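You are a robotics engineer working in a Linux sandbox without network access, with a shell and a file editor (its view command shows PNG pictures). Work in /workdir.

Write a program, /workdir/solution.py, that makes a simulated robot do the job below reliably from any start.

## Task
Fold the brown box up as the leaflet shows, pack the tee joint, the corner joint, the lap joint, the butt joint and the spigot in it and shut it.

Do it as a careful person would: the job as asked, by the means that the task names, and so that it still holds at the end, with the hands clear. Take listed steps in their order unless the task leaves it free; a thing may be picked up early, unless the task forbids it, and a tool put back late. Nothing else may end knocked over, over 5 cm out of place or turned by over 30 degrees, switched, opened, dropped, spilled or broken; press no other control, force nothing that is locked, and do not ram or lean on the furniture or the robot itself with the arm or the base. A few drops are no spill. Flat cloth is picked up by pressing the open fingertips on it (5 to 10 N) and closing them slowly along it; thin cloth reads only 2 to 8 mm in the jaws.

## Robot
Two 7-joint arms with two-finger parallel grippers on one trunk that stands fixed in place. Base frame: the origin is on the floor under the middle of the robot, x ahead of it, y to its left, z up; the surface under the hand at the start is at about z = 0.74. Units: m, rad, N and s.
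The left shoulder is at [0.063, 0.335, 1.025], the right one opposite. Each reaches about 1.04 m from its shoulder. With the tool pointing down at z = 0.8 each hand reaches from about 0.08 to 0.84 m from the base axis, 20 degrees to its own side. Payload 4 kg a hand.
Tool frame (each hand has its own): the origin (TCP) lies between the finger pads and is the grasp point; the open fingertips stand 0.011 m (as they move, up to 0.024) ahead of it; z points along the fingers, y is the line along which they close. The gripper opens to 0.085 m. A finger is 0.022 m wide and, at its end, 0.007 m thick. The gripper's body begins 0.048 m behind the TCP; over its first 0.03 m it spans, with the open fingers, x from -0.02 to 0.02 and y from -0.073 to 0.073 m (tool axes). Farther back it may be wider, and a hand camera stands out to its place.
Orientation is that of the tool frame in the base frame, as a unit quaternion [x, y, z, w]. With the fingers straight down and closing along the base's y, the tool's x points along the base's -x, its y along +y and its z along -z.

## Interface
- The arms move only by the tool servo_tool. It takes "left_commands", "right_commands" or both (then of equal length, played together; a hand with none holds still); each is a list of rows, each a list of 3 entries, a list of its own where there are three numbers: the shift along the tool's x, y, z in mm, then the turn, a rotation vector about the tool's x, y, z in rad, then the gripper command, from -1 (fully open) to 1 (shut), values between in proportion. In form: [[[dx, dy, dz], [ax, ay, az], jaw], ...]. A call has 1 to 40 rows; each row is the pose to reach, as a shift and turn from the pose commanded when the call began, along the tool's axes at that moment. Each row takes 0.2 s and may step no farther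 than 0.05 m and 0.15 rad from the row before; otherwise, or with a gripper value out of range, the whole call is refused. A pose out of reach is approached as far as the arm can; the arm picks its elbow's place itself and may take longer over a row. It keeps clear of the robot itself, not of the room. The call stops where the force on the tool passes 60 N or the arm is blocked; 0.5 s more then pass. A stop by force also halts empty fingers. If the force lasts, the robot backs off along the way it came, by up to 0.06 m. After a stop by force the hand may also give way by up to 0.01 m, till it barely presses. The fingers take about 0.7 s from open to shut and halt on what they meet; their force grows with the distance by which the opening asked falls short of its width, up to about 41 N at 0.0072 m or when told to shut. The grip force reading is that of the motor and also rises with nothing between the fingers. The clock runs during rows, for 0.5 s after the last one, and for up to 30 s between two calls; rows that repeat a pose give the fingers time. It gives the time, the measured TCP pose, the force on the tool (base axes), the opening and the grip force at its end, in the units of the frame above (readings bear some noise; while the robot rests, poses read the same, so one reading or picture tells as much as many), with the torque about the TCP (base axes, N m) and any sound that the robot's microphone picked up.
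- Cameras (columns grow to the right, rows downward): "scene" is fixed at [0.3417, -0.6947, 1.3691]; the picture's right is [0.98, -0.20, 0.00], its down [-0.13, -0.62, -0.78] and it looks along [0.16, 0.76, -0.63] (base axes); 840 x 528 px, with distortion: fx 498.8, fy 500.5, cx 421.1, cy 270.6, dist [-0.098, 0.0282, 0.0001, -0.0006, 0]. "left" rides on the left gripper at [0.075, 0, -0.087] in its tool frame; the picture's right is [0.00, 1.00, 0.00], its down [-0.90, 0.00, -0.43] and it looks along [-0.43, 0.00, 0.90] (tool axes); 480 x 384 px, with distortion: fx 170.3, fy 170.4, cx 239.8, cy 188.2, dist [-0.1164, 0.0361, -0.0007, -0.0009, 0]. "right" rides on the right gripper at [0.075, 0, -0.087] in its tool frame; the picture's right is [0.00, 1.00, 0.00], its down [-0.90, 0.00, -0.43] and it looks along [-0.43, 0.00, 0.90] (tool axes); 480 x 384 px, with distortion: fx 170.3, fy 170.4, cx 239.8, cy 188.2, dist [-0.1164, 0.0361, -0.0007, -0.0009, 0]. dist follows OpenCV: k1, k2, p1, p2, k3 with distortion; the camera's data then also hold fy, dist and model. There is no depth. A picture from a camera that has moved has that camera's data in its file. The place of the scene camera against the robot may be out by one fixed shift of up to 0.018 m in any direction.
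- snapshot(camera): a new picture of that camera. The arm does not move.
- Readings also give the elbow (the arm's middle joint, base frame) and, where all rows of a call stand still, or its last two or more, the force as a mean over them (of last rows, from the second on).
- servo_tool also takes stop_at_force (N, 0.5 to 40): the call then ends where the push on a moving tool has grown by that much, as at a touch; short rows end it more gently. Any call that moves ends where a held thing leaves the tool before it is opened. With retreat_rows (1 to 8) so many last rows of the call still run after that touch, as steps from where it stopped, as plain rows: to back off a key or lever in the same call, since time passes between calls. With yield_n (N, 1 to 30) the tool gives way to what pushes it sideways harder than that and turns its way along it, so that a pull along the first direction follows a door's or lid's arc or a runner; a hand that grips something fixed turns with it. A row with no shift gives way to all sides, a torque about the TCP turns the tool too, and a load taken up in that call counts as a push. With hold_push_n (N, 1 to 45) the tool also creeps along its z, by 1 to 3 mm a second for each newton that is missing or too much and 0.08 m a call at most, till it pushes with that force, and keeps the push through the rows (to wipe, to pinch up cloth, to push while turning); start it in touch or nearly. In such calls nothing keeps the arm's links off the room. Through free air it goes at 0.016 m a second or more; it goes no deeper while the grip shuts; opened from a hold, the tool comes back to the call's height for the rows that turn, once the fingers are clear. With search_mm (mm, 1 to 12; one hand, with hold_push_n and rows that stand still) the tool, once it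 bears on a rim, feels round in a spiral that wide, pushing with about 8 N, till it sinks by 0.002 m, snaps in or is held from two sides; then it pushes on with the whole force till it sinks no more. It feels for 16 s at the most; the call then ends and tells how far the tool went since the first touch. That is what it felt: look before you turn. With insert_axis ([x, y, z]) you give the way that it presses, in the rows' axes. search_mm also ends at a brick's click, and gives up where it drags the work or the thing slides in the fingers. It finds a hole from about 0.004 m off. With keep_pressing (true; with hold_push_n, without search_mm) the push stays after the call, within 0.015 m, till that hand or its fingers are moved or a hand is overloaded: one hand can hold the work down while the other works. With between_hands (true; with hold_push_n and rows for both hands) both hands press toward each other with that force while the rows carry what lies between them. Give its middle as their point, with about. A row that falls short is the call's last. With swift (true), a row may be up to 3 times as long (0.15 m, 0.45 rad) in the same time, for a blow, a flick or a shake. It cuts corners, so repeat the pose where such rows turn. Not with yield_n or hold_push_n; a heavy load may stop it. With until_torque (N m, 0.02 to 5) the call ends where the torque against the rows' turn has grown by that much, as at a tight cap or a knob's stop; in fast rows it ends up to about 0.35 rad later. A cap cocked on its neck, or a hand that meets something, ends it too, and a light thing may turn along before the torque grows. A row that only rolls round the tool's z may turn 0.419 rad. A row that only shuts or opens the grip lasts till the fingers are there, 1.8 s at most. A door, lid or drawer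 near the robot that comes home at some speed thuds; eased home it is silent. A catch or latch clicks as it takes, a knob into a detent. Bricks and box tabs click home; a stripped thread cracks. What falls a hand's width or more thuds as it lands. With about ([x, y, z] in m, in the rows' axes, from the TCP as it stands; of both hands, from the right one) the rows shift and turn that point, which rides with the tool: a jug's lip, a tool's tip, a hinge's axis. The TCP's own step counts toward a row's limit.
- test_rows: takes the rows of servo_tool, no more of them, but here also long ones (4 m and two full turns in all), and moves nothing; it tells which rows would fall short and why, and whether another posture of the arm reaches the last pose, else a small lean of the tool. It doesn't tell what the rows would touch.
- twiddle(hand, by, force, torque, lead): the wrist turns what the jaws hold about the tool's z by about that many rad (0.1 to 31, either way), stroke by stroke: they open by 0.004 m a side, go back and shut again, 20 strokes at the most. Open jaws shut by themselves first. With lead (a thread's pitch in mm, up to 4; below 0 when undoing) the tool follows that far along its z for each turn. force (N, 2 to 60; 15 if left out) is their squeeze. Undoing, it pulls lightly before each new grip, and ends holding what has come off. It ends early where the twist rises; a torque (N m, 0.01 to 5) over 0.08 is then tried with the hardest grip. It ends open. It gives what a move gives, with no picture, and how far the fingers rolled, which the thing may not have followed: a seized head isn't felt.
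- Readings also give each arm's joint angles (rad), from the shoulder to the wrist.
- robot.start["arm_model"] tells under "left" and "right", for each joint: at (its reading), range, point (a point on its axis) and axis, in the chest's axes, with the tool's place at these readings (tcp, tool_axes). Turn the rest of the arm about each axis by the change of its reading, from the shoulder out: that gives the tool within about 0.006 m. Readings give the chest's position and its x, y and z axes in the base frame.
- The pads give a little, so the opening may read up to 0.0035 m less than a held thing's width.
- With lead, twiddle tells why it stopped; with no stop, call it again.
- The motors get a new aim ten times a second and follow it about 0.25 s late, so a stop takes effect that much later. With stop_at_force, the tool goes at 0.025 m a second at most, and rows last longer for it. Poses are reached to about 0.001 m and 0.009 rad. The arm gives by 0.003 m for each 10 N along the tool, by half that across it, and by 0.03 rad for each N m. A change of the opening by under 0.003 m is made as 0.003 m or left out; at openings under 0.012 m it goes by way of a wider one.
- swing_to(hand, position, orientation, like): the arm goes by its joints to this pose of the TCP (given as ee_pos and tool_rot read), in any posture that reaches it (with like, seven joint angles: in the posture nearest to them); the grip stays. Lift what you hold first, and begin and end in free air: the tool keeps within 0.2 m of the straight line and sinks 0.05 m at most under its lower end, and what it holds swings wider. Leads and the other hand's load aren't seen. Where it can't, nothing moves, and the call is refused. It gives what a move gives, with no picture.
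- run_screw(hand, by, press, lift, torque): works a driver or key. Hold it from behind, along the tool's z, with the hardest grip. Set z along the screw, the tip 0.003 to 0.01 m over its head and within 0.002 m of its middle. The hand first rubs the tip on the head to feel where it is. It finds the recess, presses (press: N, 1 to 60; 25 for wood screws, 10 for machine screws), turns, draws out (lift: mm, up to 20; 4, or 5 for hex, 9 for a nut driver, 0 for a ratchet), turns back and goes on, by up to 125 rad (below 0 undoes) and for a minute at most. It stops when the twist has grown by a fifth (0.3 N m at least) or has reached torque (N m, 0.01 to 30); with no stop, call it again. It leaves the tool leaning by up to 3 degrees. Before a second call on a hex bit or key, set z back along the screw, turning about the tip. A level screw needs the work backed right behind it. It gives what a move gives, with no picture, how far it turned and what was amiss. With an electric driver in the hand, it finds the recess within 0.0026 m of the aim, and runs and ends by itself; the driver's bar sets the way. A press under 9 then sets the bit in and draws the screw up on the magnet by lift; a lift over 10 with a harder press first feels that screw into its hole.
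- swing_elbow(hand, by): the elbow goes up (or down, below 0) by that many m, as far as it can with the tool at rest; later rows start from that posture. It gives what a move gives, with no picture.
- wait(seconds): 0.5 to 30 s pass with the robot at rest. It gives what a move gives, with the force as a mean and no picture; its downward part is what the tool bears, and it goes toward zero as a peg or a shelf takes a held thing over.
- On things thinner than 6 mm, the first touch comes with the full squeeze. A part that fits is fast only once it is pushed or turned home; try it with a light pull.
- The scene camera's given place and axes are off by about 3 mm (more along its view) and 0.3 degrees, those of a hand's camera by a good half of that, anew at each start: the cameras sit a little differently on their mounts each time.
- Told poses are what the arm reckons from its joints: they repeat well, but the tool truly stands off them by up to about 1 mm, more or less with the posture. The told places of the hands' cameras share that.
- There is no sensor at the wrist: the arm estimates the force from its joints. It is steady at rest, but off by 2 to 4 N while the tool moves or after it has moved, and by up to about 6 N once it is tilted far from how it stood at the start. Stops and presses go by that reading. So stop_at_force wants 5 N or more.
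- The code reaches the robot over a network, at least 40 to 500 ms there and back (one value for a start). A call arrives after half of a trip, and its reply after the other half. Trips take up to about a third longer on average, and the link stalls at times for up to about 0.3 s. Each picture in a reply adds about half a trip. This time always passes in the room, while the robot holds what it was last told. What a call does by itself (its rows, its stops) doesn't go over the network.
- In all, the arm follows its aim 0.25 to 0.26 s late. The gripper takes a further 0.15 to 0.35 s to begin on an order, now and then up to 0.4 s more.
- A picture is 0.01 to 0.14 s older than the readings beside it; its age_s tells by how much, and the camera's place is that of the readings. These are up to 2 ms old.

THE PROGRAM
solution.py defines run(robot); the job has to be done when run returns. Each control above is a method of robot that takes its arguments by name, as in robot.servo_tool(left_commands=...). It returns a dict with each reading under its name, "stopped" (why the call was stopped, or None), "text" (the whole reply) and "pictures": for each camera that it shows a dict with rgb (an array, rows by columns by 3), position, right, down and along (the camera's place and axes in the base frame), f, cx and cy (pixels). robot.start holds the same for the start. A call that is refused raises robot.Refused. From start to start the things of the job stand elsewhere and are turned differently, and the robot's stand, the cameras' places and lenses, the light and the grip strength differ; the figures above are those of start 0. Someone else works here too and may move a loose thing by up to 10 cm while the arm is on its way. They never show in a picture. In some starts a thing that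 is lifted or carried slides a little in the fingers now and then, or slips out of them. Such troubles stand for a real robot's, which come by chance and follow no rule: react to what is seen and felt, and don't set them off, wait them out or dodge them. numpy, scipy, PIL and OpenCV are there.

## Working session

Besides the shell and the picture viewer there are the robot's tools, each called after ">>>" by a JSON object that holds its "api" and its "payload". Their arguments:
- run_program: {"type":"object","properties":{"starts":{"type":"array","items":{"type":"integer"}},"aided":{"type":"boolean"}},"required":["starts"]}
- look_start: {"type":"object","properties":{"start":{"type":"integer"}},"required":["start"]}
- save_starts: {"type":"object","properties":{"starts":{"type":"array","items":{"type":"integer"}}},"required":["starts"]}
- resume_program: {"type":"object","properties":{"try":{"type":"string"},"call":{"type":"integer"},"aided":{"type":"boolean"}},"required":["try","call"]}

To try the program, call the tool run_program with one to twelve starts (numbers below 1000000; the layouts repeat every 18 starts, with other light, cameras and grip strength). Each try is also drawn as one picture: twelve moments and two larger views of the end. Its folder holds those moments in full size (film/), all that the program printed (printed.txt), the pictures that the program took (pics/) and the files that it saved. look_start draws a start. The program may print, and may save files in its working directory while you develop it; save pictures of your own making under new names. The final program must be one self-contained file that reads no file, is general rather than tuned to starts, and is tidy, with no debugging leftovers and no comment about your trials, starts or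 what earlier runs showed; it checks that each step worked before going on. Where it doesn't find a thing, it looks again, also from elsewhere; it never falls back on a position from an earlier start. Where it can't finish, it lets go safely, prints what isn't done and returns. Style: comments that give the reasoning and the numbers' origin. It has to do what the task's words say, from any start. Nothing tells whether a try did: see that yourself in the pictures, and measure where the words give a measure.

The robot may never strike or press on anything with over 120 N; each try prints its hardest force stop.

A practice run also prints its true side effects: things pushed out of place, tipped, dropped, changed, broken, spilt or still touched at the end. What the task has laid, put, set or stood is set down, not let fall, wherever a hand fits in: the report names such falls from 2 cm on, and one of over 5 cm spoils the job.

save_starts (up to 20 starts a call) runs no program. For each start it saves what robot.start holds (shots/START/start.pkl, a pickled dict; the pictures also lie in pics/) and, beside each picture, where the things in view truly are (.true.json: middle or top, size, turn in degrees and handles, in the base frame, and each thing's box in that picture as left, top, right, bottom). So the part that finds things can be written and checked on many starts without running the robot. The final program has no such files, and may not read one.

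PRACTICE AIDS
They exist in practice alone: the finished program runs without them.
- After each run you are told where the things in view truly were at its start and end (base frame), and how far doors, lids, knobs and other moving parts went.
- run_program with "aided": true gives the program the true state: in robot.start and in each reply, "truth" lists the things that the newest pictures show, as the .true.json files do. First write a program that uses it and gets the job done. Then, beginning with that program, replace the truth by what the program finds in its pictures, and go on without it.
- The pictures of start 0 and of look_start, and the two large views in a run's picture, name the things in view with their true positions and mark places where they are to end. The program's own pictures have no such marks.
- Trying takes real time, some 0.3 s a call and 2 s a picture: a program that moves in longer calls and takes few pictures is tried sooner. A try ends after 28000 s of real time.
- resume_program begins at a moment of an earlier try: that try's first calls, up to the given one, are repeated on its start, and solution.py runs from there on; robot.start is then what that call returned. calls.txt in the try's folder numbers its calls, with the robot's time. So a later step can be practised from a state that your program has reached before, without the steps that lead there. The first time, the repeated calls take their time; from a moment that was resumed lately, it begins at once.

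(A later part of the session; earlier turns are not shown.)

>>> {"api": "resume_program", "payload": {"try": "053_start18", "call": 93, "aided": true}}

```text
start 18: the program ran to its end; ended at 790 s after 264 calls; force stops 0; side effects: none; picture: runs/055_start18/film.png
truly, at the start (base frame, m): brown box middle [0.466, 0.001, 0.741], turned -76.0 degrees; tee joint middle [0.466, 0.427, 0.75], turned 27.0 degrees; brown box inside top [0.468, 0.001, 0.743], turned -76.0 degrees; corner joint middle [0.557, 0.215, 0.75], turned -56.0 degrees; lap joint middle [0.472, 0.324, 0.748], turned 4.0 degrees; butt joint middle [0.445, -0.353, 0.747], turned -83.0 degrees; spigot middle [0.453, -0.209, 0.75], turned -157.0 degrees; brown box right side middle [0.497, -0.121, 0.741], turned to 0.0 degrees (shut 90.0, open 0.0); brown box right back ear middle [0.589, -0.097, 0.741], turned to 0.0 degrees (shut 90.0, open 0.0); brown box right front ear middle [0.402, -0.145, 0.741], turned to -0.0 degrees (shut 90.0, open 0.0); brown box back wall middle [0.559, 0.024, 0.741], turned to -0.0 degrees (shut 90.0, open 0.0); brown box right lid wing middle [0.678, -0.064, 0.741], turned to 0.0 degrees (shut 90.0, open 0.0); brown box front wall middle [0.373, -0.023, 0.741], turned to -0.0 degrees (shut 90.0, open 0.0); brown box left back ear middle [0.527, 0.146, 0.741], turned to 0.0 degrees (shut 90.0, open 0.0); brown box wall top middle [0.347, -0.029, 0.741], turned to -0.0 degrees (shut 90.0, open 0.0); brown box left lid wing middle [0.621, 0.159, 0.741], turned to 0.0 degrees (shut 90.0, open 0.0)
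truly, at the end (base frame, m): brown box right lid wing middle [0.387, -0.157, 0.769], turned to 92.3 degrees (shut 90.0, open 0.0); brown box left lid wing middle [0.389, 0.035, 0.769], turned to 94.4 degrees (shut 90.0, open 0.0); brown box right side middle [0.382, -0.162, 0.766], turned to 91.4 degrees (shut 90.0, open 0.0); brown box left side middle [0.384, 0.04, 0.766], turned to 91.4 degrees (shut 90.0, open 0.0); brown box lid middle [0.39, -0.061, 0.787], turned to 94.6 degrees (shut 90.0, open 0.0); brown box wall top middle [0.314, -0.06, 0.79], turned to 84.7 degrees (shut 90.0, open 0.0); brown box inner wall middle [0.318, -0.06, 0.767], turned to 94.4 degrees (shut 90.0, open 0.0); brown box lid flap middle [0.323, -0.06, 0.765], turned to 85.0 degrees (shut 90.0, open 0.0); brown box back wall middle [0.455, -0.061, 0.766], turned to 87.5 degrees (shut 90.0, open 0.0); brown box front wall middle [0.311, -0.06, 0.766], turned to 89.4 degrees (shut 90.0, open 0.0)
truly, parts that move: brown box right side turns from 90 (shut) to 0 (open) degrees: 0 at the start, -0.1 to 154.7 on the way, 91.4 at the end; brown box right back ear turns from 90 (shut) to 0 (open) degrees: 0 at the start, -58.8 to 172 on the way, 89.5 at the end; brown box right front ear turns from 90 (shut) to 0 (open) degrees: -0 at the start, -58.8 to 172 on the way, 89.6 at the end; brown box back wall turns from 90 (shut) to 0 (open) degrees: -0 at the start, -0.2 to 90.5 on the way, 87.5 at the end; brown box right lid wing turns from 90 (shut) to 0 (open) degrees: 0 at the start, 0 to 155.3 on the way, 92.3 at the end; brown box front wall turns from 90 (shut) to 0 (open) degrees: -0 at the start, -0.3 to 90.6 on the way, 89.4 at the end; brown box left back ear turns from 90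 (shut) to 0 (open) degrees: 0 at the start, -63 to 172 on the way, 89.5 at the end; brown box wall top turns from 90 (shut) to 0 (open) degrees: -0 at the start, -0.4 to 95.1 on the way, 84.7 at the end
ner=91 flap=52 rw=92
 202 raise_back:22 r m[ 0  0 -1] F[2 1 0] w30.0 l m[0 0 0] F[3 0 1] w19.6 [387 -61  -1]  front=89 rim=88 inner=91 flap=52 rw=92
look 207 t=453 [387.  -60.3] -1.0 back=44 n 362 0 | err [-0.   0.7] -0.0  front=89 rim=88 inner=91 back=44 flap=52 rs=91 rbe=89 rfe=90 rw=92 ls=92 lbe=89 lfe=90 lw=94
== pack_all 207 real 527
survey 219 [387.4 -60.3 739.9] -1.0 edge 285.0 leaflet 600.0 [300. -83.] [301. -35.] [ 447. -354.] [468. 426.] [475. 329.] [ 505. -272.] [559. 218.]
  STOP 246 stopped in row 15 (left hand): the held thing left the tool; the commanded pose is now the measured one
While packing: the sample has slipped out
survey 260 [387.4 -60.2 739.9] -1.0 edge 285.0 leaflet 600.0 [300. -78.] [301. -37.] [393. 194.] [ 446. -354.] [474. 329.] [ 505. -272.] [559. 218.]
look 330 t=730 [387.  -60.6] -1.0 back=44 n 370 0 | err [0.  0.4] -0.0  front=89 rim=88 inner=91 back=44 flap=52 rs=91 rbe=89 rfe=90 rw=92 ls=91 lbe=89 lfe=90 lw=94
== shut 330 real 879
 335 shut_lid:29 r m[0 0 0] F[-1  0  0] w0.0 l m[ 0 -1  3] F[0 0 9] w9.6 [387 -60  -1]  front=90 rim=88 inner=93 lid=49 flap=52 rw=92 lw=98
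 337 shut_lid:32 r m[ 0  0 -1] F[-2 -3  0] w0.0 l m[ 0  0 -1] F[-1 -1  2] w62.4 [387 -60  -1]  rim=86 inner=93 back=90 lid=49 flap=52 rw=92 lw=94
 339 shut_lid:34 r m[  1 -11 -12] F[  1 -15 -24] w0.0 l m[ 3 11 17] F[-1 12 26] w62.4 [387 -61  -1]  front=89 rim=86 inner=93 lid=60 flap=64 rw=92 lw=94
 341 shut_lid:36 r m[0 0 0] F[ 1  0 -1] w0.0 l m[0 0 0] F[ 0 -1  2] w62.4 [387 -61  -1]  front=89 rim=86 inner=93 back=89 lid=66 flap=58 lw=94
 343 shut_lid:37 r m[0 5 0] F[-1  6  1] w0.0 l m[ 0 -4  0] F[ 0 -7  4] w63.6 [387 -61  -1]  front=89 rim=86 inner=93 back=90 lid=70 flap=107 lw=94
 345 shut_lid:39 r m[0 5 0] F[-1  6  1] w0.0 l m[ 0 -3 -1] F[ 0 -8  3] w63.6 [387 -61  -1]  front=89 rim=86 inner=93 back=90 lid=79 flap=111 lw=94
 347 shut_lid:40 r m[0 2 0] F[1 2 1] w0.0 l m[0 3 4] F[-1  3  9] w63.2 [383 -61  -1]  front=89 rim=85 inner=94 back=90 lid=92 flap=88
 350 shut_lid:44 r m[-1 -1  0] F[ 1 -2  0] w0.0 l m[0 3 4] F[0 2 9] w62.8 [383 -61  -1]  front=89 rim=85 inner=94 lid=92 flap=88 lw=94
 352 shut_lid:45 r m[ 0 -1 -1] F[ 2 -1 -2] w0.0 l m[0 0 0] F[ 0 -1  0] w62.0 [383 -61  -1]  front=89 rim=85 inner=94 lid=95 flap=85 lw=94
  aim off right [-0.1  0.6 -1.5 -0.1 -0.3  0.1  0. ]
look 357 t=790 [382.9 -60.5] -0.7 lid=93 n 389 0 | err [-0.1  0.5] 0.3  front=89 rim=85 inner=94 back=90 lid=95 flap=85 rs=91 rbe=90 rfe=90 rw=92 ls=91 lbe=90 lfe=90 lw=94
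real 1019
```

```bash
cd /workdir; ls; ls runs | tail -20; wc -l src/*.py dev/*.py; cat src/a_geometry.py
```

```text
dev
pics
runs
shots
solution.py
src
start0
041_start0
042_start0
043_start0
044_start0
045_start0
046_start0
047_start0
048_start0
049_start0
050_start0
051_start19
051_start21
051_start31
051_start32
052_start18
052_start19
053_start18
053_start19
054_start19
055_start18
   179 src/a_geometry.py
   291 src/b_vision.py
   236 src/c_motion.py
   350 src/d_folding.py
   258 src/e_job.py
    15 dev/build.py
    29 dev/e1.py
    33 dev/e10.py
    12 dev/e11.py
    29 dev/e12.py
    41 dev/e13.py
    23 dev/e14.py
    21 dev/e15.py
    14 dev/e16.py
    44 dev/e17.py
    29 dev/e18.py
    48 dev/e19.py
    36 dev/e2.py
    28 dev/e20.py
    44 dev/e21.py
    17 dev/e22.py
    17 dev/e23.py
    41 dev/e24.py
    27 dev/e25.py
    19 dev/e26.py
    20 dev/e27.py
    22 dev/e28.py
    19 dev/e29.py
    24 dev/e3.py
    32 dev/e4.py
    17 dev/e5.py
    22 dev/e6.py
    23 dev/e7.py
     7 dev/e8.py
    14 dev/e9.py
    17 dev/handview.py
    60 dev/lib0.py
    97 dev/lib1.py
   197 dev/lib2.py
    61 dev/mock.py
    14 dev/mont.py
    13 dev/orthoall.py
    12 dev/t1.py
    21 dev/t2.py
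    10 dev/t3.py
    23 dev/t4.py
    15 dev/t5.py
    13 dev/t6.py
    13 dev/t7.py
    89 dev/tail.py
    18 dev/tv.py
    18 dev/util.py
  2772 total
"""Fold the brown mailer box, pack the five weld samples in it and shut it.

Lengths are in mm and angles in degrees, except at the robot's interface.

The box frame has its origin on the table under the middle of the box's base; y points to the
lid and x to the right. The blank is first turned so that its lid points away from the robot.
Every fold is then a fixed path in that frame, and the hand cameras find the frame anew
and check the result between the folds.

Creased card springs back: a crease stays elastic up to about 14 degrees, and beyond that it
comes to rest at about 0.6 of the angle at which it was held for some seconds. A panel that
has to stand by itself is therefore bent to about 160 degrees and held there.
"""
import math

import cv2
import numpy as np
from scipy.optimize import least_squares, linear_sum_assignment
from scipy.spatial.transform import Rotation

SIDE = {'right': 1, 'left': -1}          # sign of the box's x on each hand's side
OTHER = {'right': 'left', 'left': 'right'}


class Hitch(Exception):
    """Something was seen or felt that should not be; the step can be tried again."""


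class Unfinished(Exception):
    """A step has failed, and trying it again has not helped."""


def sind(angle):
    return math.sin(math.radians(angle))


def cosd(angle):
    return math.cos(math.radians(angle))


def wrap(angle, period=360):
    return (angle + period / 2) % period - period / 2


def turn(x=0.0, y=0.0, z=0.0):
    """The matrix of a rotation vector given in degrees."""
    return Rotation.from_rotvec(np.radians([x, y, z])).as_matrix()


def from_shoulder(hand, point):
    return np.asarray(point)[:2] - [63, -SIDE[hand] * 335]


def bearing(hand, point):
    x, y = from_shoulder(hand, point)
    return math.degrees(math.atan2(y, x))


def in_reach(hand, point, nearest=255):
    """With the fingers down, the wrist is level with the shoulder and 245 to 730 mm from it."""
    return nearest < np.linalg.norm(from_shoulder(hand, point)) < 715


def own_hand(point):
    return 'left' if point[1] > 0 else 'right'


def hand_for(point):
    return own_hand(point) if in_reach(own_hand(point), point) else OTHER[own_hand(point)]


# --------------------------------------------------------------------------------------
# The blank, as measured in rectified pictures of it
# --------------------------------------------------------------------------------------

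CARD = 3.0          # thickness; the hinges lie in the middle of the card
HALF_X = 101.6      # middle of the base to the hinges of the sides
HALF_Y = 71.7       # middle of the base to the hinges of the front and back walls
WALL = 48.0         # height of the walls
EAR_Y = 68.2        # middle of the base to the hinges of the ears
LID_X = 97.0        # middle of the lid to the hinges of its wings
LID = 133.0         # depth of the lid
WING = 40.5         # width of a wing
FLAP = 39.0         # depth of the tuck flap
INNER = 52.0        # top of the front wall to the free edge of the inner wall
TOP = WALL + CARD   # height of the finished box


def make_panels():
    """name: (parent, a point on the hinge, the way from the hinge across the panel, outline)"""
    def both(*half):
        return [*half, *((-x, y) for x, y in reversed(half))]

    top, lid, edge = HALF_Y + WALL, HALF_Y + WALL + LID, HALF_X + WALL
    rim = top + 6.6
    panels = {
        'base': (None, (0, 0), (0, 1), both((HALF_X, -HALF_Y), (HALF_X, HALF_Y))),
        'front': ('base', (0, -HALF_Y), (0, -1), both((HALF_X, -top), (HALF_X, -HALF_Y))),
        'rim': ('front', (0, -top), (0, -1), both((98, -rim), (98, -top))),
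        'inner': ('rim', (0, -rim), (0, -1), both((95.5, -top - INNER), (98, -rim))),
        'back': ('base', (0, HALF_Y), (0, 1), both((HALF_X, HALF_Y), (HALF_X, top))),
        'lid': ('back', (0, top), (0, 1), both((LID_X, top), (LID_X, lid))),
        'flap': ('lid', (0, lid), (0, 1), both((91.5, lid), (80.5, lid + FLAP))),
    }
    for hand, s in SIDE.items():
        def own(*points):
            return [(s * x, y) for x, y in points]

        side = hand + ' side'
        panels[side] = ('base', (s * HALF_X, 0), (s, 0),
                        own((HALF_X, -EAR_Y), (edge, -EAR_Y), (edge, EAR_Y), (HALF_X, EAR_Y)))
        for name, e, end in (('back', 1, 123), ('front', -1, 126.6)):
            panels[f'{hand} {name} ear'] = (side, (0, e * EAR_Y), (0, e), own(
                (104, e * EAR_Y), (148, e * EAR_Y), (148, e * (end - 20)), (138, e * end), (104, e * end)))
        panels[hand + ' wing'] = ('lid', (s * LID_X, 0), (s, 0), own(
            (LID_X, 122), (108, 128), (117, 137), (127, 150), (LID_X + WING, 171),
            (LID_X + WING, 229), (LID_X, 245.5)))
        panels[hand + ' tab'] = ('inner', (0, -rim), (0, -1), own((39, -175), (73, -175), (73, -160), (39, -160)))
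    return panels


PANELS = make_panels()


class Frame:
    """An upright frame on the table; heading is the bearing of its y from the robot's x."""

    def __init__(self, x, y, z, heading):
        self.origin = np.array([x, y, z], float)
        self.heading = heading
        self.axes = turn(z=heading - 90)

    def world(self, points):
        return self.origin + np.asarray(points, float) @ self.axes.T

    def local(self, points):
        return (np.asarray(points, float) - self.origin) @ self.axes

    def shifted(self, x, y, turned=0):
        return Frame(*self.world((x, y, 0)), self.heading + turned)

    def pose(self, hand, at, cam=90, lean=(0, 0), gap=0, touch=(0, 0)):
        """The hand's pose that puts a point of the fingertips at `at`.

        cam is the side on which the hand's camera rides: 0 toward y, 90 outward, -90 inward
        and -180 toward -y. lean tips the wrist toward x and y. gap is the opening. touch is
        the offset of the touching point from the middle between the tips, along x and y.
        """
        lean = self.axes[:2, :2] @ lean
        offset = turn(-lean[1], lean[0]) @ self.axes @ [*touch, -tip_ahead(gap)]
        return np.array([*(self.world(at) - offset), self.heading - SIDE[hand] * cam, *lean, gap])


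def tip_ahead(gap):
    """How far the fingertips stand ahead of the TCP: they ride on links 57.5 long, which
    gives the 11 (open) to 24 (shut) of the gripper's data."""
    return math.sqrt(57.5 ** 2 - (gap / 2 - 5.7) ** 2) - 33.4


def corners(box, folds):
    """Each panel's corners, on both faces, in the base frame, with the hinges at `folds`."""
    placed, found = {None: (box.axes, box.origin)}, {}
    for name, (parent, hinge, across, outline) in PANELS.items():
        axes, origin = placed[parent]
        angle = folds.get(name, 0)
        if angle:
            fold, pivot = turn(across[1] * angle, -across[0] * angle), np.array([*hinge, CARD / 2])
            axes, origin = axes @ fold, origin + axes @ (pivot - fold @ pivot)
        placed[name] = axes, origin
        found[name] = origin + np.array([(x, y, z) for z in (0, CARD) for x, y in outline]) @ axes.T
    return found


def lid_point(back, lid, along, off=0.0):
    """Box (y, z) of a point `along` the lid from its hinge and `off` it to the outside."""
    slope = back + lid
    return np.array([HALF_Y + WALL * cosd(back) + along * cosd(slope) + off * sind(slope),
                     CARD / 2 + WALL * sind(back) + along * sind(slope) - off * cosd(slope)])
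```

```bash
cd /workdir; cat src/b_vision.py
```

```text
# --------------------------------------------------------------------------------------
# Seeing
# --------------------------------------------------------------------------------------

# On a scale of warmth from the blue table (0) to the brown card (1), bare steel reads about
# 0.4 and the sheen of the lamps on the table up to 0.25.
IS_TABLE, IS_CARD = 0.25, 0.7


class Camera:
    """What is learnt about one hand camera: its colour cast and the error of its mount."""

    def __init__(self):
        self.table, self.card = None, None      # log(red / blue) of the two
        self.mount = np.zeros(6)                # shift and turn in the camera's own axes


class Picture:
    """A snapshot, freed of lens distortion."""

    def __init__(self, shot, camera):
        self.camera = camera
        self.position = np.array(shot['position'], float) * 1000
        self.axes = np.array([shot['right'], shot['down'], shot['along']], float).T
        self.f, self.middle = shot['f'], np.array([shot['cx'], shot['cy']])
        lens = np.array([[self.f, 0, shot['cx']], [0, shot.get('fy', self.f), shot['cy']], [0, 0, 1]])
        ideal = np.array([[self.f, 0, shot['cx']], [0, self.f, shot['cy']], [0, 0, 1]])
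        rgb = np.asarray(shot['rgb'], np.float32)
        maps = cv2.initUndistortRectifyMap(lens, np.array(shot.get('dist', [0.0] * 5), float), None,
                                           ideal, rgb.shape[1::-1], cv2.CV_32FC1)
        rgb = cv2.remap(cv2.GaussianBlur(rgb, (0, 0), 0.6), *maps, cv2.INTER_LINEAR,
                        borderMode=cv2.BORDER_REPLICATE)
        self.red, self.blue = rgb[..., 0] + 8, rgb[..., 2] + 8      # 8 levels damp the grain in shadows
        self.chroma = np.log(self.red / self.blue)

    def warmth(self):
        return (self.chroma - self.camera.table) / (self.camera.card - self.camera.table)

    def place(self):
        mount = self.camera.mount
        return self.position + self.axes @ mount[:3], self.axes @ turn(*mount[3:])

    def project(self, points):
        """Pixels of points in the base frame; those behind the camera land far outside."""
        position, axes = self.place()
        seen = (points - position) @ axes
        return self.middle + self.f * seen[..., :2] / np.maximum(seen[..., 2:], 5)

    def on_plane(self, pixels, z):
        """Where the rays through pixels meet the level z."""
        position, axes = self.place()
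        flat = (np.asarray(pixels, float) - self.middle) / self.f
        rays = np.concatenate([flat, np.ones_like(flat[..., :1])], -1) @ axes.T
        return position + rays * (z - position[2]) / np.minimum(rays[..., 2:], -1e-3)

    def cover(self, solids):
        """The mask of the pixels that convex solids, given by their corners, cover."""
        mask = np.zeros(self.chroma.shape, np.uint8)
        for points in solids:
            hull = cv2.convexHull(np.round(self.project(points) * 8).astype(np.int32))
            cv2.fillConvexPoly(mask, hull, 1, shift=3)
        return mask


def sample(image, pixels):
    """The image's values at pixels (an array of rows x columns x 2); NaN outside it."""
    pixels = pixels.astype(np.float32)
    return cv2.remap(image.astype(np.float32), pixels[..., 0], pixels[..., 1], cv2.INTER_LINEAR,
                     borderMode=cv2.BORDER_CONSTANT, borderValue=math.nan)


def find_edges(picture, solids, reach):
    """Match the model's outline to steps from card to table, up to `reach` pixels from it.

    A match is: the numbers of the two corners that the outline runs between, the share of
    the way from one to the other, the outward normal, and the pixel of the step. Asking for
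    card on one side and table on the other leaves out fingers, samples, floor and shadows.
    """
    ends, shares, normals, pixels, first = [], [], [], [], 0
    position, axes = picture.place()
    for points in solids:
        seen, depth = picture.project(points), (points - position) @ axes[:, 2]
        hull = cv2.convexHull(seen.astype(np.float32), returnPoints=False)[:, 0]
        for a, b in zip(hull, np.roll(hull, -1)):
            run = seen[b] - seen[a]
            length = np.linalg.norm(run)
            if length < 7 or min(depth[a], depth[b]) < 30:
                continue
            for part in np.arange(3, length - 3, 3) / length:
                ends.append((first + a, first + b))
                shares.append(part * depth[a] / (part * depth[a] + (1 - part) * depth[b]))
                normals.append(np.array([run[1], -run[0]]) / length)
                pixels.append(seen[a] + part * run)
        first += len(points)
    ends, shares = np.array(ends, int).reshape(-1, 2), np.array(shares)
    normals, pixels = np.reshape(normals, (-1, 2)), np.reshape(pixels, (-1, 2))
    if not len(ends):
        return ends, shares, normals, pixels
    offsets = np.arange(-reach - 3, reach + 3.1, 0.5)
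    lines = pixels[:, None] + offsets[:, None] * normals[:, None]
    exposed = np.all(sample(picture.cover(solids), lines[:, (offsets >= 2) & (offsets <= 4)]) < 0.5, 1)
    warmth = sample(picture.warmth(), lines)
    # Red less the table's share of blue mixes linearly in a blurred edge, unlike the warmth.
    brown = sample(picture.red - math.exp(picture.camera.table) * picture.blue, lines)
    fall = np.nan_to_num(brown[:, 3:-7] - brown[:, 7:-3])       # over 2 pixels, 3 from the line's ends
    steps = fall[:, 1:-1] * ((warmth[:, :-12] > IS_CARD) & (warmth[:, 12:] < IS_TABLE + 0.1))
    rows, best = np.arange(len(ends)), steps.argmax(1)
    before, peak, after = (fall[rows, best + k] for k in range(3))
    good = exposed & (steps[rows, best] > 8) & (peak >= before) & (peak > after)
    fine = 0.25 * (before - after) / np.minimum(before - 2 * peak + after, -1e-6)
    pixels = pixels + (offsets[best + 6] + fine)[:, None] * normals
    return ends[good], shares[good], normals[good], pixels[good]


def fit_box(pictures, box, folds, free=(), calibrate=False, reaches=(8, 4, 2)):
    """Fit the box's place, and the hinges named in `free`, to its outline in the pictures.

    With calibrate the cameras' mounts are fitted too, which takes views from all round.
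    Returns the frame, the hinge angles and the number of outline points that agree.
    """
    cameras = list({id(p.camera): p.camera for p in pictures}.values()) if calibrate else []
    start = np.array([*box.origin[:2], box.heading, *(folds.get(name, 0) for name in free), *[0] * 6 * len(cameras)])
    # Loose priors keep what no edge shows where it was; the mounts' are the cameras' stated errors.
    spread = np.array([30, 30, 10, *[15] * len(free), *([1, 1, 1, 0.1, 0.1, 0.1] * len(cameras))])

    def model(values):
        for camera, mount in zip(cameras, values[3 + len(free):].reshape(-1, 6)):
            camera.mount = mount
        return Frame(*values[:2], box.origin[2], values[2]), {**folds, **dict(zip(free, values[3:]))}

    def misses(values):
        points = np.vstack(list(corners(*model(values)).values()))
        across = [((p.project(points[ends[:, 0]] + shares[:, None] * np.diff(points[ends], axis=1)[:, 0])
                    - pixels) * normals).sum(1) for p, (ends, shares, normals, pixels) in zip(pictures, edges)]
        return np.concatenate([*across, (values - start) / spread])

    values = start
    for reach in reaches:
        solids = list(corners(*model(values)).values())
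        edges = [find_edges(p, solids, reach) for p in pictures]
        values = least_squares(misses, values, loss='soft_l1', f_scale=reach / 4, x_scale=spread, max_nfev=20).x
    agree = int((abs(misses(values)[:-len(values)]) < 1).sum())
    return *model(values), agree


def bare_share(pictures, box, folds):
    """In how many of a thousand pixels well inside the model's outline the table shows."""
    solids = corners(box, folds).values()
    inside = np.concatenate([p.warmth()[cv2.erode(p.cover(solids), disc(5)) > 0] for p in pictures])
    return round(1000 * np.mean(inside < IS_TABLE))


def hinge_angle(pictures, box, folds, name, angles):
    """Of these angles for one hinge, the one at which the model covers card and spares table."""
    votes = []
    for p in pictures:
        warmth = p.warmth()
        votes.append(0.5 * (warmth > IS_CARD) - (warmth < IS_TABLE))    # the floor can pass for card

    def score(angle):
        solids = corners(box, {**folds, name: angle}).values()
        return sum((p.cover(solids) * vote).sum() for p, vote in zip(pictures, votes))

    return max(angles, key=score)


class Plan:
    """The table from above, put together from several pictures."""

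    CELL = 2.5
    XS, YS = np.arange(100, 1000, CELL), np.arange(-600, 600, CELL)     # all that the hands reach

    def __init__(self, pictures, z):
        self.z = z
        self.points = np.stack([*np.meshgrid(self.XS, self.YS, indexing='ij'),
                                np.full((len(self.XS), len(self.YS)), z + 6)], -1)
        pixels = [p.project(self.points) for p in pictures]
        self.learn_colours(pictures, pixels)
        # Fingers, sheen and tall things hide the table in some views, and steel mirrors it in
        # one or two. The value a third of the way up from the coldest is proof against both.
        views = np.sort([sample(p.warmth(), at) for p, at in zip(pictures, pixels)], axis=0)
        third = np.isfinite(views).sum(0, keepdims=True) // 3
        warmth = np.take_along_axis(views, third, 0)[0]
        self.table, self.card = warmth < IS_TABLE - 0.05, warmth > IS_CARD

    def learn_colours(self, pictures, pixels):
        """In front of the robot the commonest cold colour is the table, and the warm one the card."""
        near = (abs(self.points[..., 0] - 550) < 170) & (abs(self.points[..., 1]) < 400)
        for camera in {p.camera for p in pictures if p.camera.table is None}:
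            seen = np.concatenate([sample(p.chroma, at)[near]
                                   for p, at in zip(pictures, pixels) if p.camera is camera])
            seen = seen[~np.isnan(seen)]
            middle = np.percentile(seen, [5, 95]).mean()
            camera.table = np.percentile(seen[seen < middle], 35)       # under the sheen
            camera.card = np.median(seen[seen > middle + 0.15])

    def cells(self, points):
        """(column, row) of points in the base frame."""
        return np.round((np.asarray(points)[..., 1::-1] - [self.YS[0], self.XS[0]]) / self.CELL).astype(np.int32)

    def footprint(self, box, folds, margin=0, below=math.inf):
        """The mask of the cells under the panels that stay `below` a height."""
        mask = np.zeros(self.table.shape, np.uint8)
        for points in corners(box, folds).values():
            if points[:, 2].max() - self.z < below:
                cv2.fillConvexPoly(mask, cv2.convexHull(self.cells(points)), 1)
        return self.grown(mask, margin)

    def grown(self, mask, margin):
        return cv2.distanceTransform(np.uint8(mask == 0), cv2.DIST_L2, 5) * self.CELL <= margin

    def find_box(self, folds, headings):
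        """Try the box's outline at every place and heading: card inside it, table around it."""
        pad, half, best = 90, 130, (-1, None)       # in cells: the lid ends 292 mm from the origin
        card, table = (cv2.copyMakeBorder(m.astype(np.float32), *[pad] * 4, cv2.BORDER_CONSTANT)
                       for m in (self.card, self.table))
        for heading in headings:
            middle = Frame(self.XS[half], self.YS[half], self.z, heading)
            inside = self.footprint(middle, folds, below=60)[:2 * half + 1, :2 * half + 1]
            around = self.grown(inside, 15) & ~inside
            score = (cv2.matchTemplate(card, np.float32(inside / inside.sum()), cv2.TM_CCORR)
                     + cv2.matchTemplate(table, np.float32(around / around.sum()), cv2.TM_CCORR))
            _, top, _, (column, row) = cv2.minMaxLoc(score)
            if top > best[0]:
                best = top, Frame(self.XS[row + half - pad], self.YS[column + half - pad], self.z, heading)
        return best[1] if best[0] > 1.4 else None       # 2 is a perfect match, bare floor gives 1

    def sort_out(self, box, folds):
        """Tell the samples from the fixed things, and find the table's edge and the leaflet's."""
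        own = self.footprint(box, folds, 8)
        steel = ~self.table & ~self.grown(self.card, 4)
        count, labels = cv2.connectedComponents(cv2.morphologyEx(np.uint8(steel), cv2.MORPH_OPEN, disc(4)))
        self.free, self.spots = self.table | own, []
        for patch in (labels == k for k in range(1, count)):
            around = self.grown(patch, 14) & ~self.grown(patch, 6)
            area, middle = patch.sum() * self.CELL ** 2, self.points[patch].mean(0)[:2]
            # The largest sample covers 40 x 48 mm; of the corner joint half may mirror the table.
            if 300 < area < 3200 and self.free[around].mean() > 0.7 and in_reach(own_hand(middle), middle, 0):
                self.spots.append(middle)
                self.free |= self.grown(patch, 10)
        self.free = cv2.morphologyEx(np.uint8(self.free), cv2.MORPH_CLOSE, disc(9)) > 0       # specks
        lane = (self.YS > -180) & (self.YS < 110)       # where the box will be folded
        self.edge = self.XS[np.argmax(self.table[:, abs(self.YS) < 450].mean(1) > 0.4)]
        blocked = ~self.free[:, lane].all(1) & (self.XS > self.edge + 250)
        self.leaflet = self.XS[np.argmax(blocked)] if blocked.any() else self.XS[-1]


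def disc(size):
    return cv2.getStructuringElement(cv2.MORPH_ELLIPSE, (size, size))


class Sample:
    """A weld sample as it lies. Its seam runs along the x of `frame` and is `width` long."""

    def __init__(self, frame, width, length, tube):
        self.frame, self.width, self.length, self.tube = frame, width, length, tube


class Patch:
    """A square of one picture, rectified to 1 mm at the height of the samples' plates."""

    def __init__(self, picture, frame, half):
        self.frame, self.half = frame, half
        x, y = np.meshgrid(*[np.arange(-half, half + 1.0)] * 2)
        pixels = picture.project(frame.world(np.stack([x, y, np.full_like(x, 8)], -1)))
        warmth = cv2.GaussianBlur(np.nan_to_num(sample(picture.warmth(), pixels)), (0, 0), 1)
        self.light = np.nan_to_num(sample(np.log(picture.red + picture.blue), pixels))
        # Weld beads are as warm as card but narrower, and card's blurred rim passes for steel.
        card = cv2.morphologyEx(np.uint8(warmth > IS_CARD), cv2.MORPH_OPEN, disc(11))
        sheen = np.minimum(cv2.GaussianBlur(cv2.morphologyEx(warmth, cv2.MORPH_OPEN, np.ones((47, 47))), (0, 0), 8), 0.2)
        steel = (warmth > (sheen + 0.42) / 2) & (card == 0)
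        self.steel = cv2.morphologyEx(np.uint8(steel), cv2.MORPH_OPEN, disc(13))

    def samples(self):
        """Those that lie wholly in the square, nearest to its middle first."""
        found = []
        for outline in cv2.findContours(self.steel, cv2.RETR_EXTERNAL, cv2.CHAIN_APPROX_NONE)[0]:
            middle, sizes, angle = cv2.minAreaRect(outline)
            if outline.min() == 0 or outline.max() == 2 * self.half or cv2.contourArea(outline) < 450:
                continue
            # The seam shows as lines along one side of the rectangle; the spigot's is a ring.
            upright = cv2.warpAffine(self.light, cv2.getRotationMatrix2D(middle, angle, 1), self.light.shape)
            inside = cv2.getRectSubPix(upright, tuple(max(int(size) - 10, 5) for size in sizes), middle)
            along, across = (np.abs(np.gradient(inside, axis=axis)).mean() for axis in (1, 0))
            if along > across:
                along, across, sizes, angle = across, along, sizes[::-1], angle + 90
            x, y, _ = self.frame.world([*(np.array(middle) - self.half), 0])
            frame = Frame(x, y, self.frame.origin[2], self.frame.heading + angle)
            found.append(Sample(frame, *sizes, tube=across < 1.2 * along and min(sizes) > 33))
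        return sorted(found, key=lambda s: np.linalg.norm(s.frame.origin - self.frame.origin))
```

```bash
cd /workdir; cat src/c_motion.py
```

```text
# --------------------------------------------------------------------------------------
# Moving
# --------------------------------------------------------------------------------------

# A pose is the array [x, y, z, yaw, lean toward x, lean toward y, gap] of the TCP in the
# base frame. Such poses can be blended, and a yaw keeps count of the wrist's turns.

def tool_axes(pose):
    return turn(-pose[5], pose[4]) @ turn(z=pose[3]) @ np.diag([1.0, -1, -1])


def moved(pose, x=0.0, y=0.0, z=0.0):
    return pose + [x, y, z, 0, 0, 0, 0]


def with_gap(pose, gap):
    return np.array([*pose[:6], gap])


class Arms:
    """Moves the two hands along lists of poses and keeps their latest readings."""

    STIFFNESS = 2.1     # N for each mm that a hand is told to go below what it bears on

    def __init__(self, robot):
        self.robot, self.reply, self.clicks = robot, robot.start, 0
        self.table = 740.0
        self.aim = {}

    def take(self, reply):
        self.reply = reply
        self.clicks += str(reply.get('heard', '')).count('click')

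    def go_home(self):
        """Put each arm in the one posture whose joints have room for all the folds."""
        for hand in (*SIDE, *SIDE):     # an arm that was in the other's way has gone by the second round
            if hand not in self.aim:
                home = np.array([430, -SIDE[hand] * 220, self.table + 260, SIDE[hand] * 90, 0, 0, self.width(hand)])
                try:
                    self.take(self.robot.swing_to(
                        hand=hand, position=(home[:3] / 1000).tolist(),
                        orientation=Rotation.from_matrix(tool_axes(home)).as_quat().tolist(),
                        like=[-0.2, 0.55, -0.85, 1.5, 0.42, 1.3, 0.9]))
                except self.robot.Refused:
                    continue
                if not self.reply['stopped']:
                    self.aim[hand] = home
        if len(self.aim) < 2:
            raise Unfinished('the arms cannot get to their working posture')

    def width(self, hand):
        return self.reply[hand + '_gripper_width'] * 1000

    def force(self, hand):
        return np.array(self.reply[hand + '_contact_force'])

    def pose(self, hand):
        """The measured pose, with the gap that was asked for."""
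        axes = Rotation.from_quat(self.reply[hand + '_tool_rot']).as_matrix()
        up, aim = -axes[:, 2], self.aim[hand]
        lean = up[:2] * math.degrees(math.acos(min(up[2], 1))) / max(math.hypot(*up[:2]), 1e-9)
        x, y, _ = turn(-lean[1], lean[0]).T @ axes[:, 0]
        yaw = aim[3] + wrap(math.degrees(math.atan2(y, x)) - aim[3])
        return np.array([*np.array(self.reply[hand + '_ee_pos']) * 1000, yaw, *lean, aim[6]])

    def miss(self, hand):
        """How far what the hand touches keeps it from its aim; finer than the force reading."""
        return (self.pose(hand) - self.aim[hand])[:3]

    def divide(self, hand, way, step):
        """Poses no more than `step` mm and 8 degrees apart, to keep within a row's limits."""
        poses = []
        for start, end in zip([self.aim[hand], *way], way):
            change = end - start
            count = math.ceil(max(np.linalg.norm(change[:3]) / step, np.linalg.norm(change[3:6]) / 8, 1) - 1e-6)
            poses += [with_gap(start + change * k / count, end[6]) for k in range(1, count + 1)]
        return poses

    def row(self, hand, pose):
        axes = tool_axes(self.aim[hand])
        return [(axes.T @ (pose - self.aim[hand])[:3]).tolist(),
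                Rotation.from_matrix(axes.T @ tool_axes(pose)).as_rotvec().tolist(),
                float(np.clip(1 - 2 * pose[6] / 85, -1, 1))]

    def go(self, ways, step=45, touch=None, carrying=None):
        """Follow a list of poses with each hand named; `step` mm take 0.2 s.

        With `touch` (N) the move ends at a touch, and tells whether it did. `carrying` names
        a hand whose load must stay in it. Any other stop is a Hitch.
        """
        ways = {hand: self.divide(hand, way, step) for hand, way in ways.items()}
        for _ in range(12):         # far more calls than the longest move takes
            count = min(max(map(len, ways.values())), 40)
            if not count:
                return False
            meant = {hand: (ways.get(hand) or [self.aim[hand]]) for hand in SIDE}
            meant = {hand: way + way[-1:] * (count - len(way)) for hand, way in meant.items()}
            rows = {hand + '_commands': [self.row(hand, pose) for pose in meant[hand][:count]] for hand in ways}
            self.take(self.robot.servo_tool(**rows, **({'stop_at_force': touch} if touch else {})))
            stop = self.reply['stopped']
            for hand in SIDE:
                # A stop drops the aims of both hands: the robot goes on from where it got to.
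                self.aim[hand] = meant[hand][count - 1]
                if stop or any(key.startswith(hand + ' hand out of reach') for key in self.reply):
                    if not stop and np.linalg.norm(self.miss(hand)) > 15:
                        self.aim[hand] = self.pose(hand)
                        raise Hitch(f'the {hand} hand cannot reach its aim')
                    self.aim[hand] = self.pose(hand)
            if carrying and self.width(carrying) < 10:
                raise Hitch('the sample has slipped out')
            if not stop:
                ways = {hand: way[count:] for hand, way in ways.items()}
            elif 'held thing' in stop:      # card that shifts at a finger sets this stop off too
                row = int(stop.split()[3])
                ways = {hand: self.divide(hand, way[row - 1:], 45) for hand, way in meant.items()}
            elif touch:
                return True
            else:
                raise Hitch(stop)
        raise Hitch('the move keeps stopping')

    def above(self, pose, height):
        return moved(pose, z=max(self.table + height - pose[2], 0))

    def travel(self, goals, height=110):
        """Straight up to a height that clears what lies between, over, and straight down."""
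        self.go({hand: [self.above(self.aim[hand], height), self.above(goal, height), goal]
                 for hand, goal in goals.items()})

    def pressing(self, hand, pose, depth):
        """The aim with which a hand at `pose` bears straight down. Loaded from below, the
        arm also gives outward, by 0.4 of the depth."""
        away = from_shoulder(hand, pose)
        return moved(pose, *(-0.4 * depth * away / np.linalg.norm(away)), -depth)

    def wait(self, seconds):
        if seconds:
            self.take(self.robot.wait(seconds=seconds))

    def correct_aims(self):
        """With both hands in free air, drop any error that stops have left in the aims."""
        for hand in SIDE:
            if np.abs(self.pose(hand) - self.aim[hand]).max() > 1.5:
                self.aim[hand] = self.pose(hand)

    def let_go(self):
        """Set down a sample, ease any grip, and draw both hands back along their fingers."""
        for hand in self.aim:
            width, pose = self.width(hand), self.pose(hand)
            try:
                if pose[6] == 0 and width > 17:
                    self.go({hand: [moved(pose, z=self.table + tip_ahead(width) - pose[2])]}, touch=8)
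                    pose = self.pose(hand)
                if width > max(pose[6], 2):
                    pose = with_gap(pose, width + 10)
                clear = moved(pose, *(-50 * tool_axes(pose)[:, 2]))
                self.go({hand: [pose] * 5 + [clear, self.above(clear, 240)]}, step=20)
            except Hitch as hitch:
                print(f'The {hand} hand is not clear: {hitch}')


class Bench:
    """The arms, and what their cameras have shown of the table and the box."""

    def __init__(self, robot):
        self.robot, self.arms = robot, Arms(robot)
        self.cameras = {hand: Camera() for hand in SIDE}
        self.plan, self.box, self.folds = None, None, {}

    def picture(self, hand):
        return Picture(self.robot.snapshot(camera=hand)['pictures'][hand], self.cameras[hand])

    def look_round(self, ahead):
        """Four views from each hand. The fingers hide a third of each, so the hands turn between them."""
        room, pictures = Frame(0, 0, self.arms.table, 0), []
        for cam, x, y, lean in ((-180, 430, 180, 0), (-90, 450, 200, 0), (0, 470, 150, -20), (90, 480, 110, 0)):
            self.arms.travel({hand: room.pose(hand, (s * y, x + ahead, 280), cam, (0, lean), 85)
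                              for hand, s in SIDE.items()}, 240)
            pictures += [self.picture(hand) for hand in SIDE]
        return pictures

    def survey(self):
        """Find the box, the samples and the free room on the table."""
        first = self.box is None
        # Once its walls stand, the box looks much the same from both ends.
        headings = range(-44, 45, 4) if self.folds else range(-180, 180, 4)
        for ahead in (0, 50, -40):
            pictures = self.look_round(ahead)
            box = Plan(pictures, self.arms.table).find_box(self.folds, headings)
            if box:
                break
        else:
            raise Unfinished('the brown box is not to be seen')
        if first:
            self.feel_table(box)
            box = Frame(*box.origin[:2], self.arms.table, box.heading)
        self.box = fit_box(pictures, box, self.folds, calibrate=first)[0]
        self.plan = Plan(pictures, self.arms.table)
        self.plan.sort_out(self.box, self.folds)

    def feel_table(self, box):
        """The fingertips must get within a millimetre of the table, so feel for its height."""
        middle = Frame(*box.world((0, 60, 0)), 0)
        hand = 'left' if middle.origin[1] > 0 else 'right'
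        self.arms.travel({hand: middle.pose(hand, (0, 0, 25)),
                          OTHER[hand]: middle.pose(OTHER[hand], (-SIDE[hand] * 220, 0, 280), gap=85)}, 240)
        if not self.arms.go({hand: [middle.pose(hand, (0, 0, -20))]}, touch=8):
            raise Unfinished('the table is not where it should be')
        self.arms.go({hand: [moved(self.arms.aim[hand], z=-3)] * 3})
        self.arms.table = self.arms.pose(hand)[2] - tip_ahead(0) - CARD

    def look(self, *hinges, y=40):
        """Find the box anew from both sides, level with its y, and measure these hinges."""
        for attempt in range(3):
            if attempt:
                self.survey()
            middle = Frame(*self.box.world((0, y, 0)), 0)
            self.arms.travel({hand: middle.pose(hand, (s * 130, 0, 190), 90, (s * 20, 0), 85)
                              for hand, s in SIDE.items()}, 200)
            self.arms.wait(0.5)     # a picture may be older than its pose: let the hands come to rest
            self.arms.correct_aims()
            pictures = [self.picture(hand) for hand in SIDE]
            box, folds, agree, bare = self.measure(pictures, hinges)
            if agree > 60 and bare < 25:      # a true fit has 100 to 300 points on its side
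                self.box, self.folds = box, folds
                return
        raise Unfinished('the box does not look as it should')

    def measure(self, pictures, hinges):
        folds = dict(self.folds)
        for name in hinges:
            folds[name] = hinge_angle(pictures, self.box, folds, name, range(0, 125, 6))
        box, folds, agree = fit_box(pictures, self.box, folds, hinges)
        return box, folds, agree, bare_share(pictures, box, folds)
```

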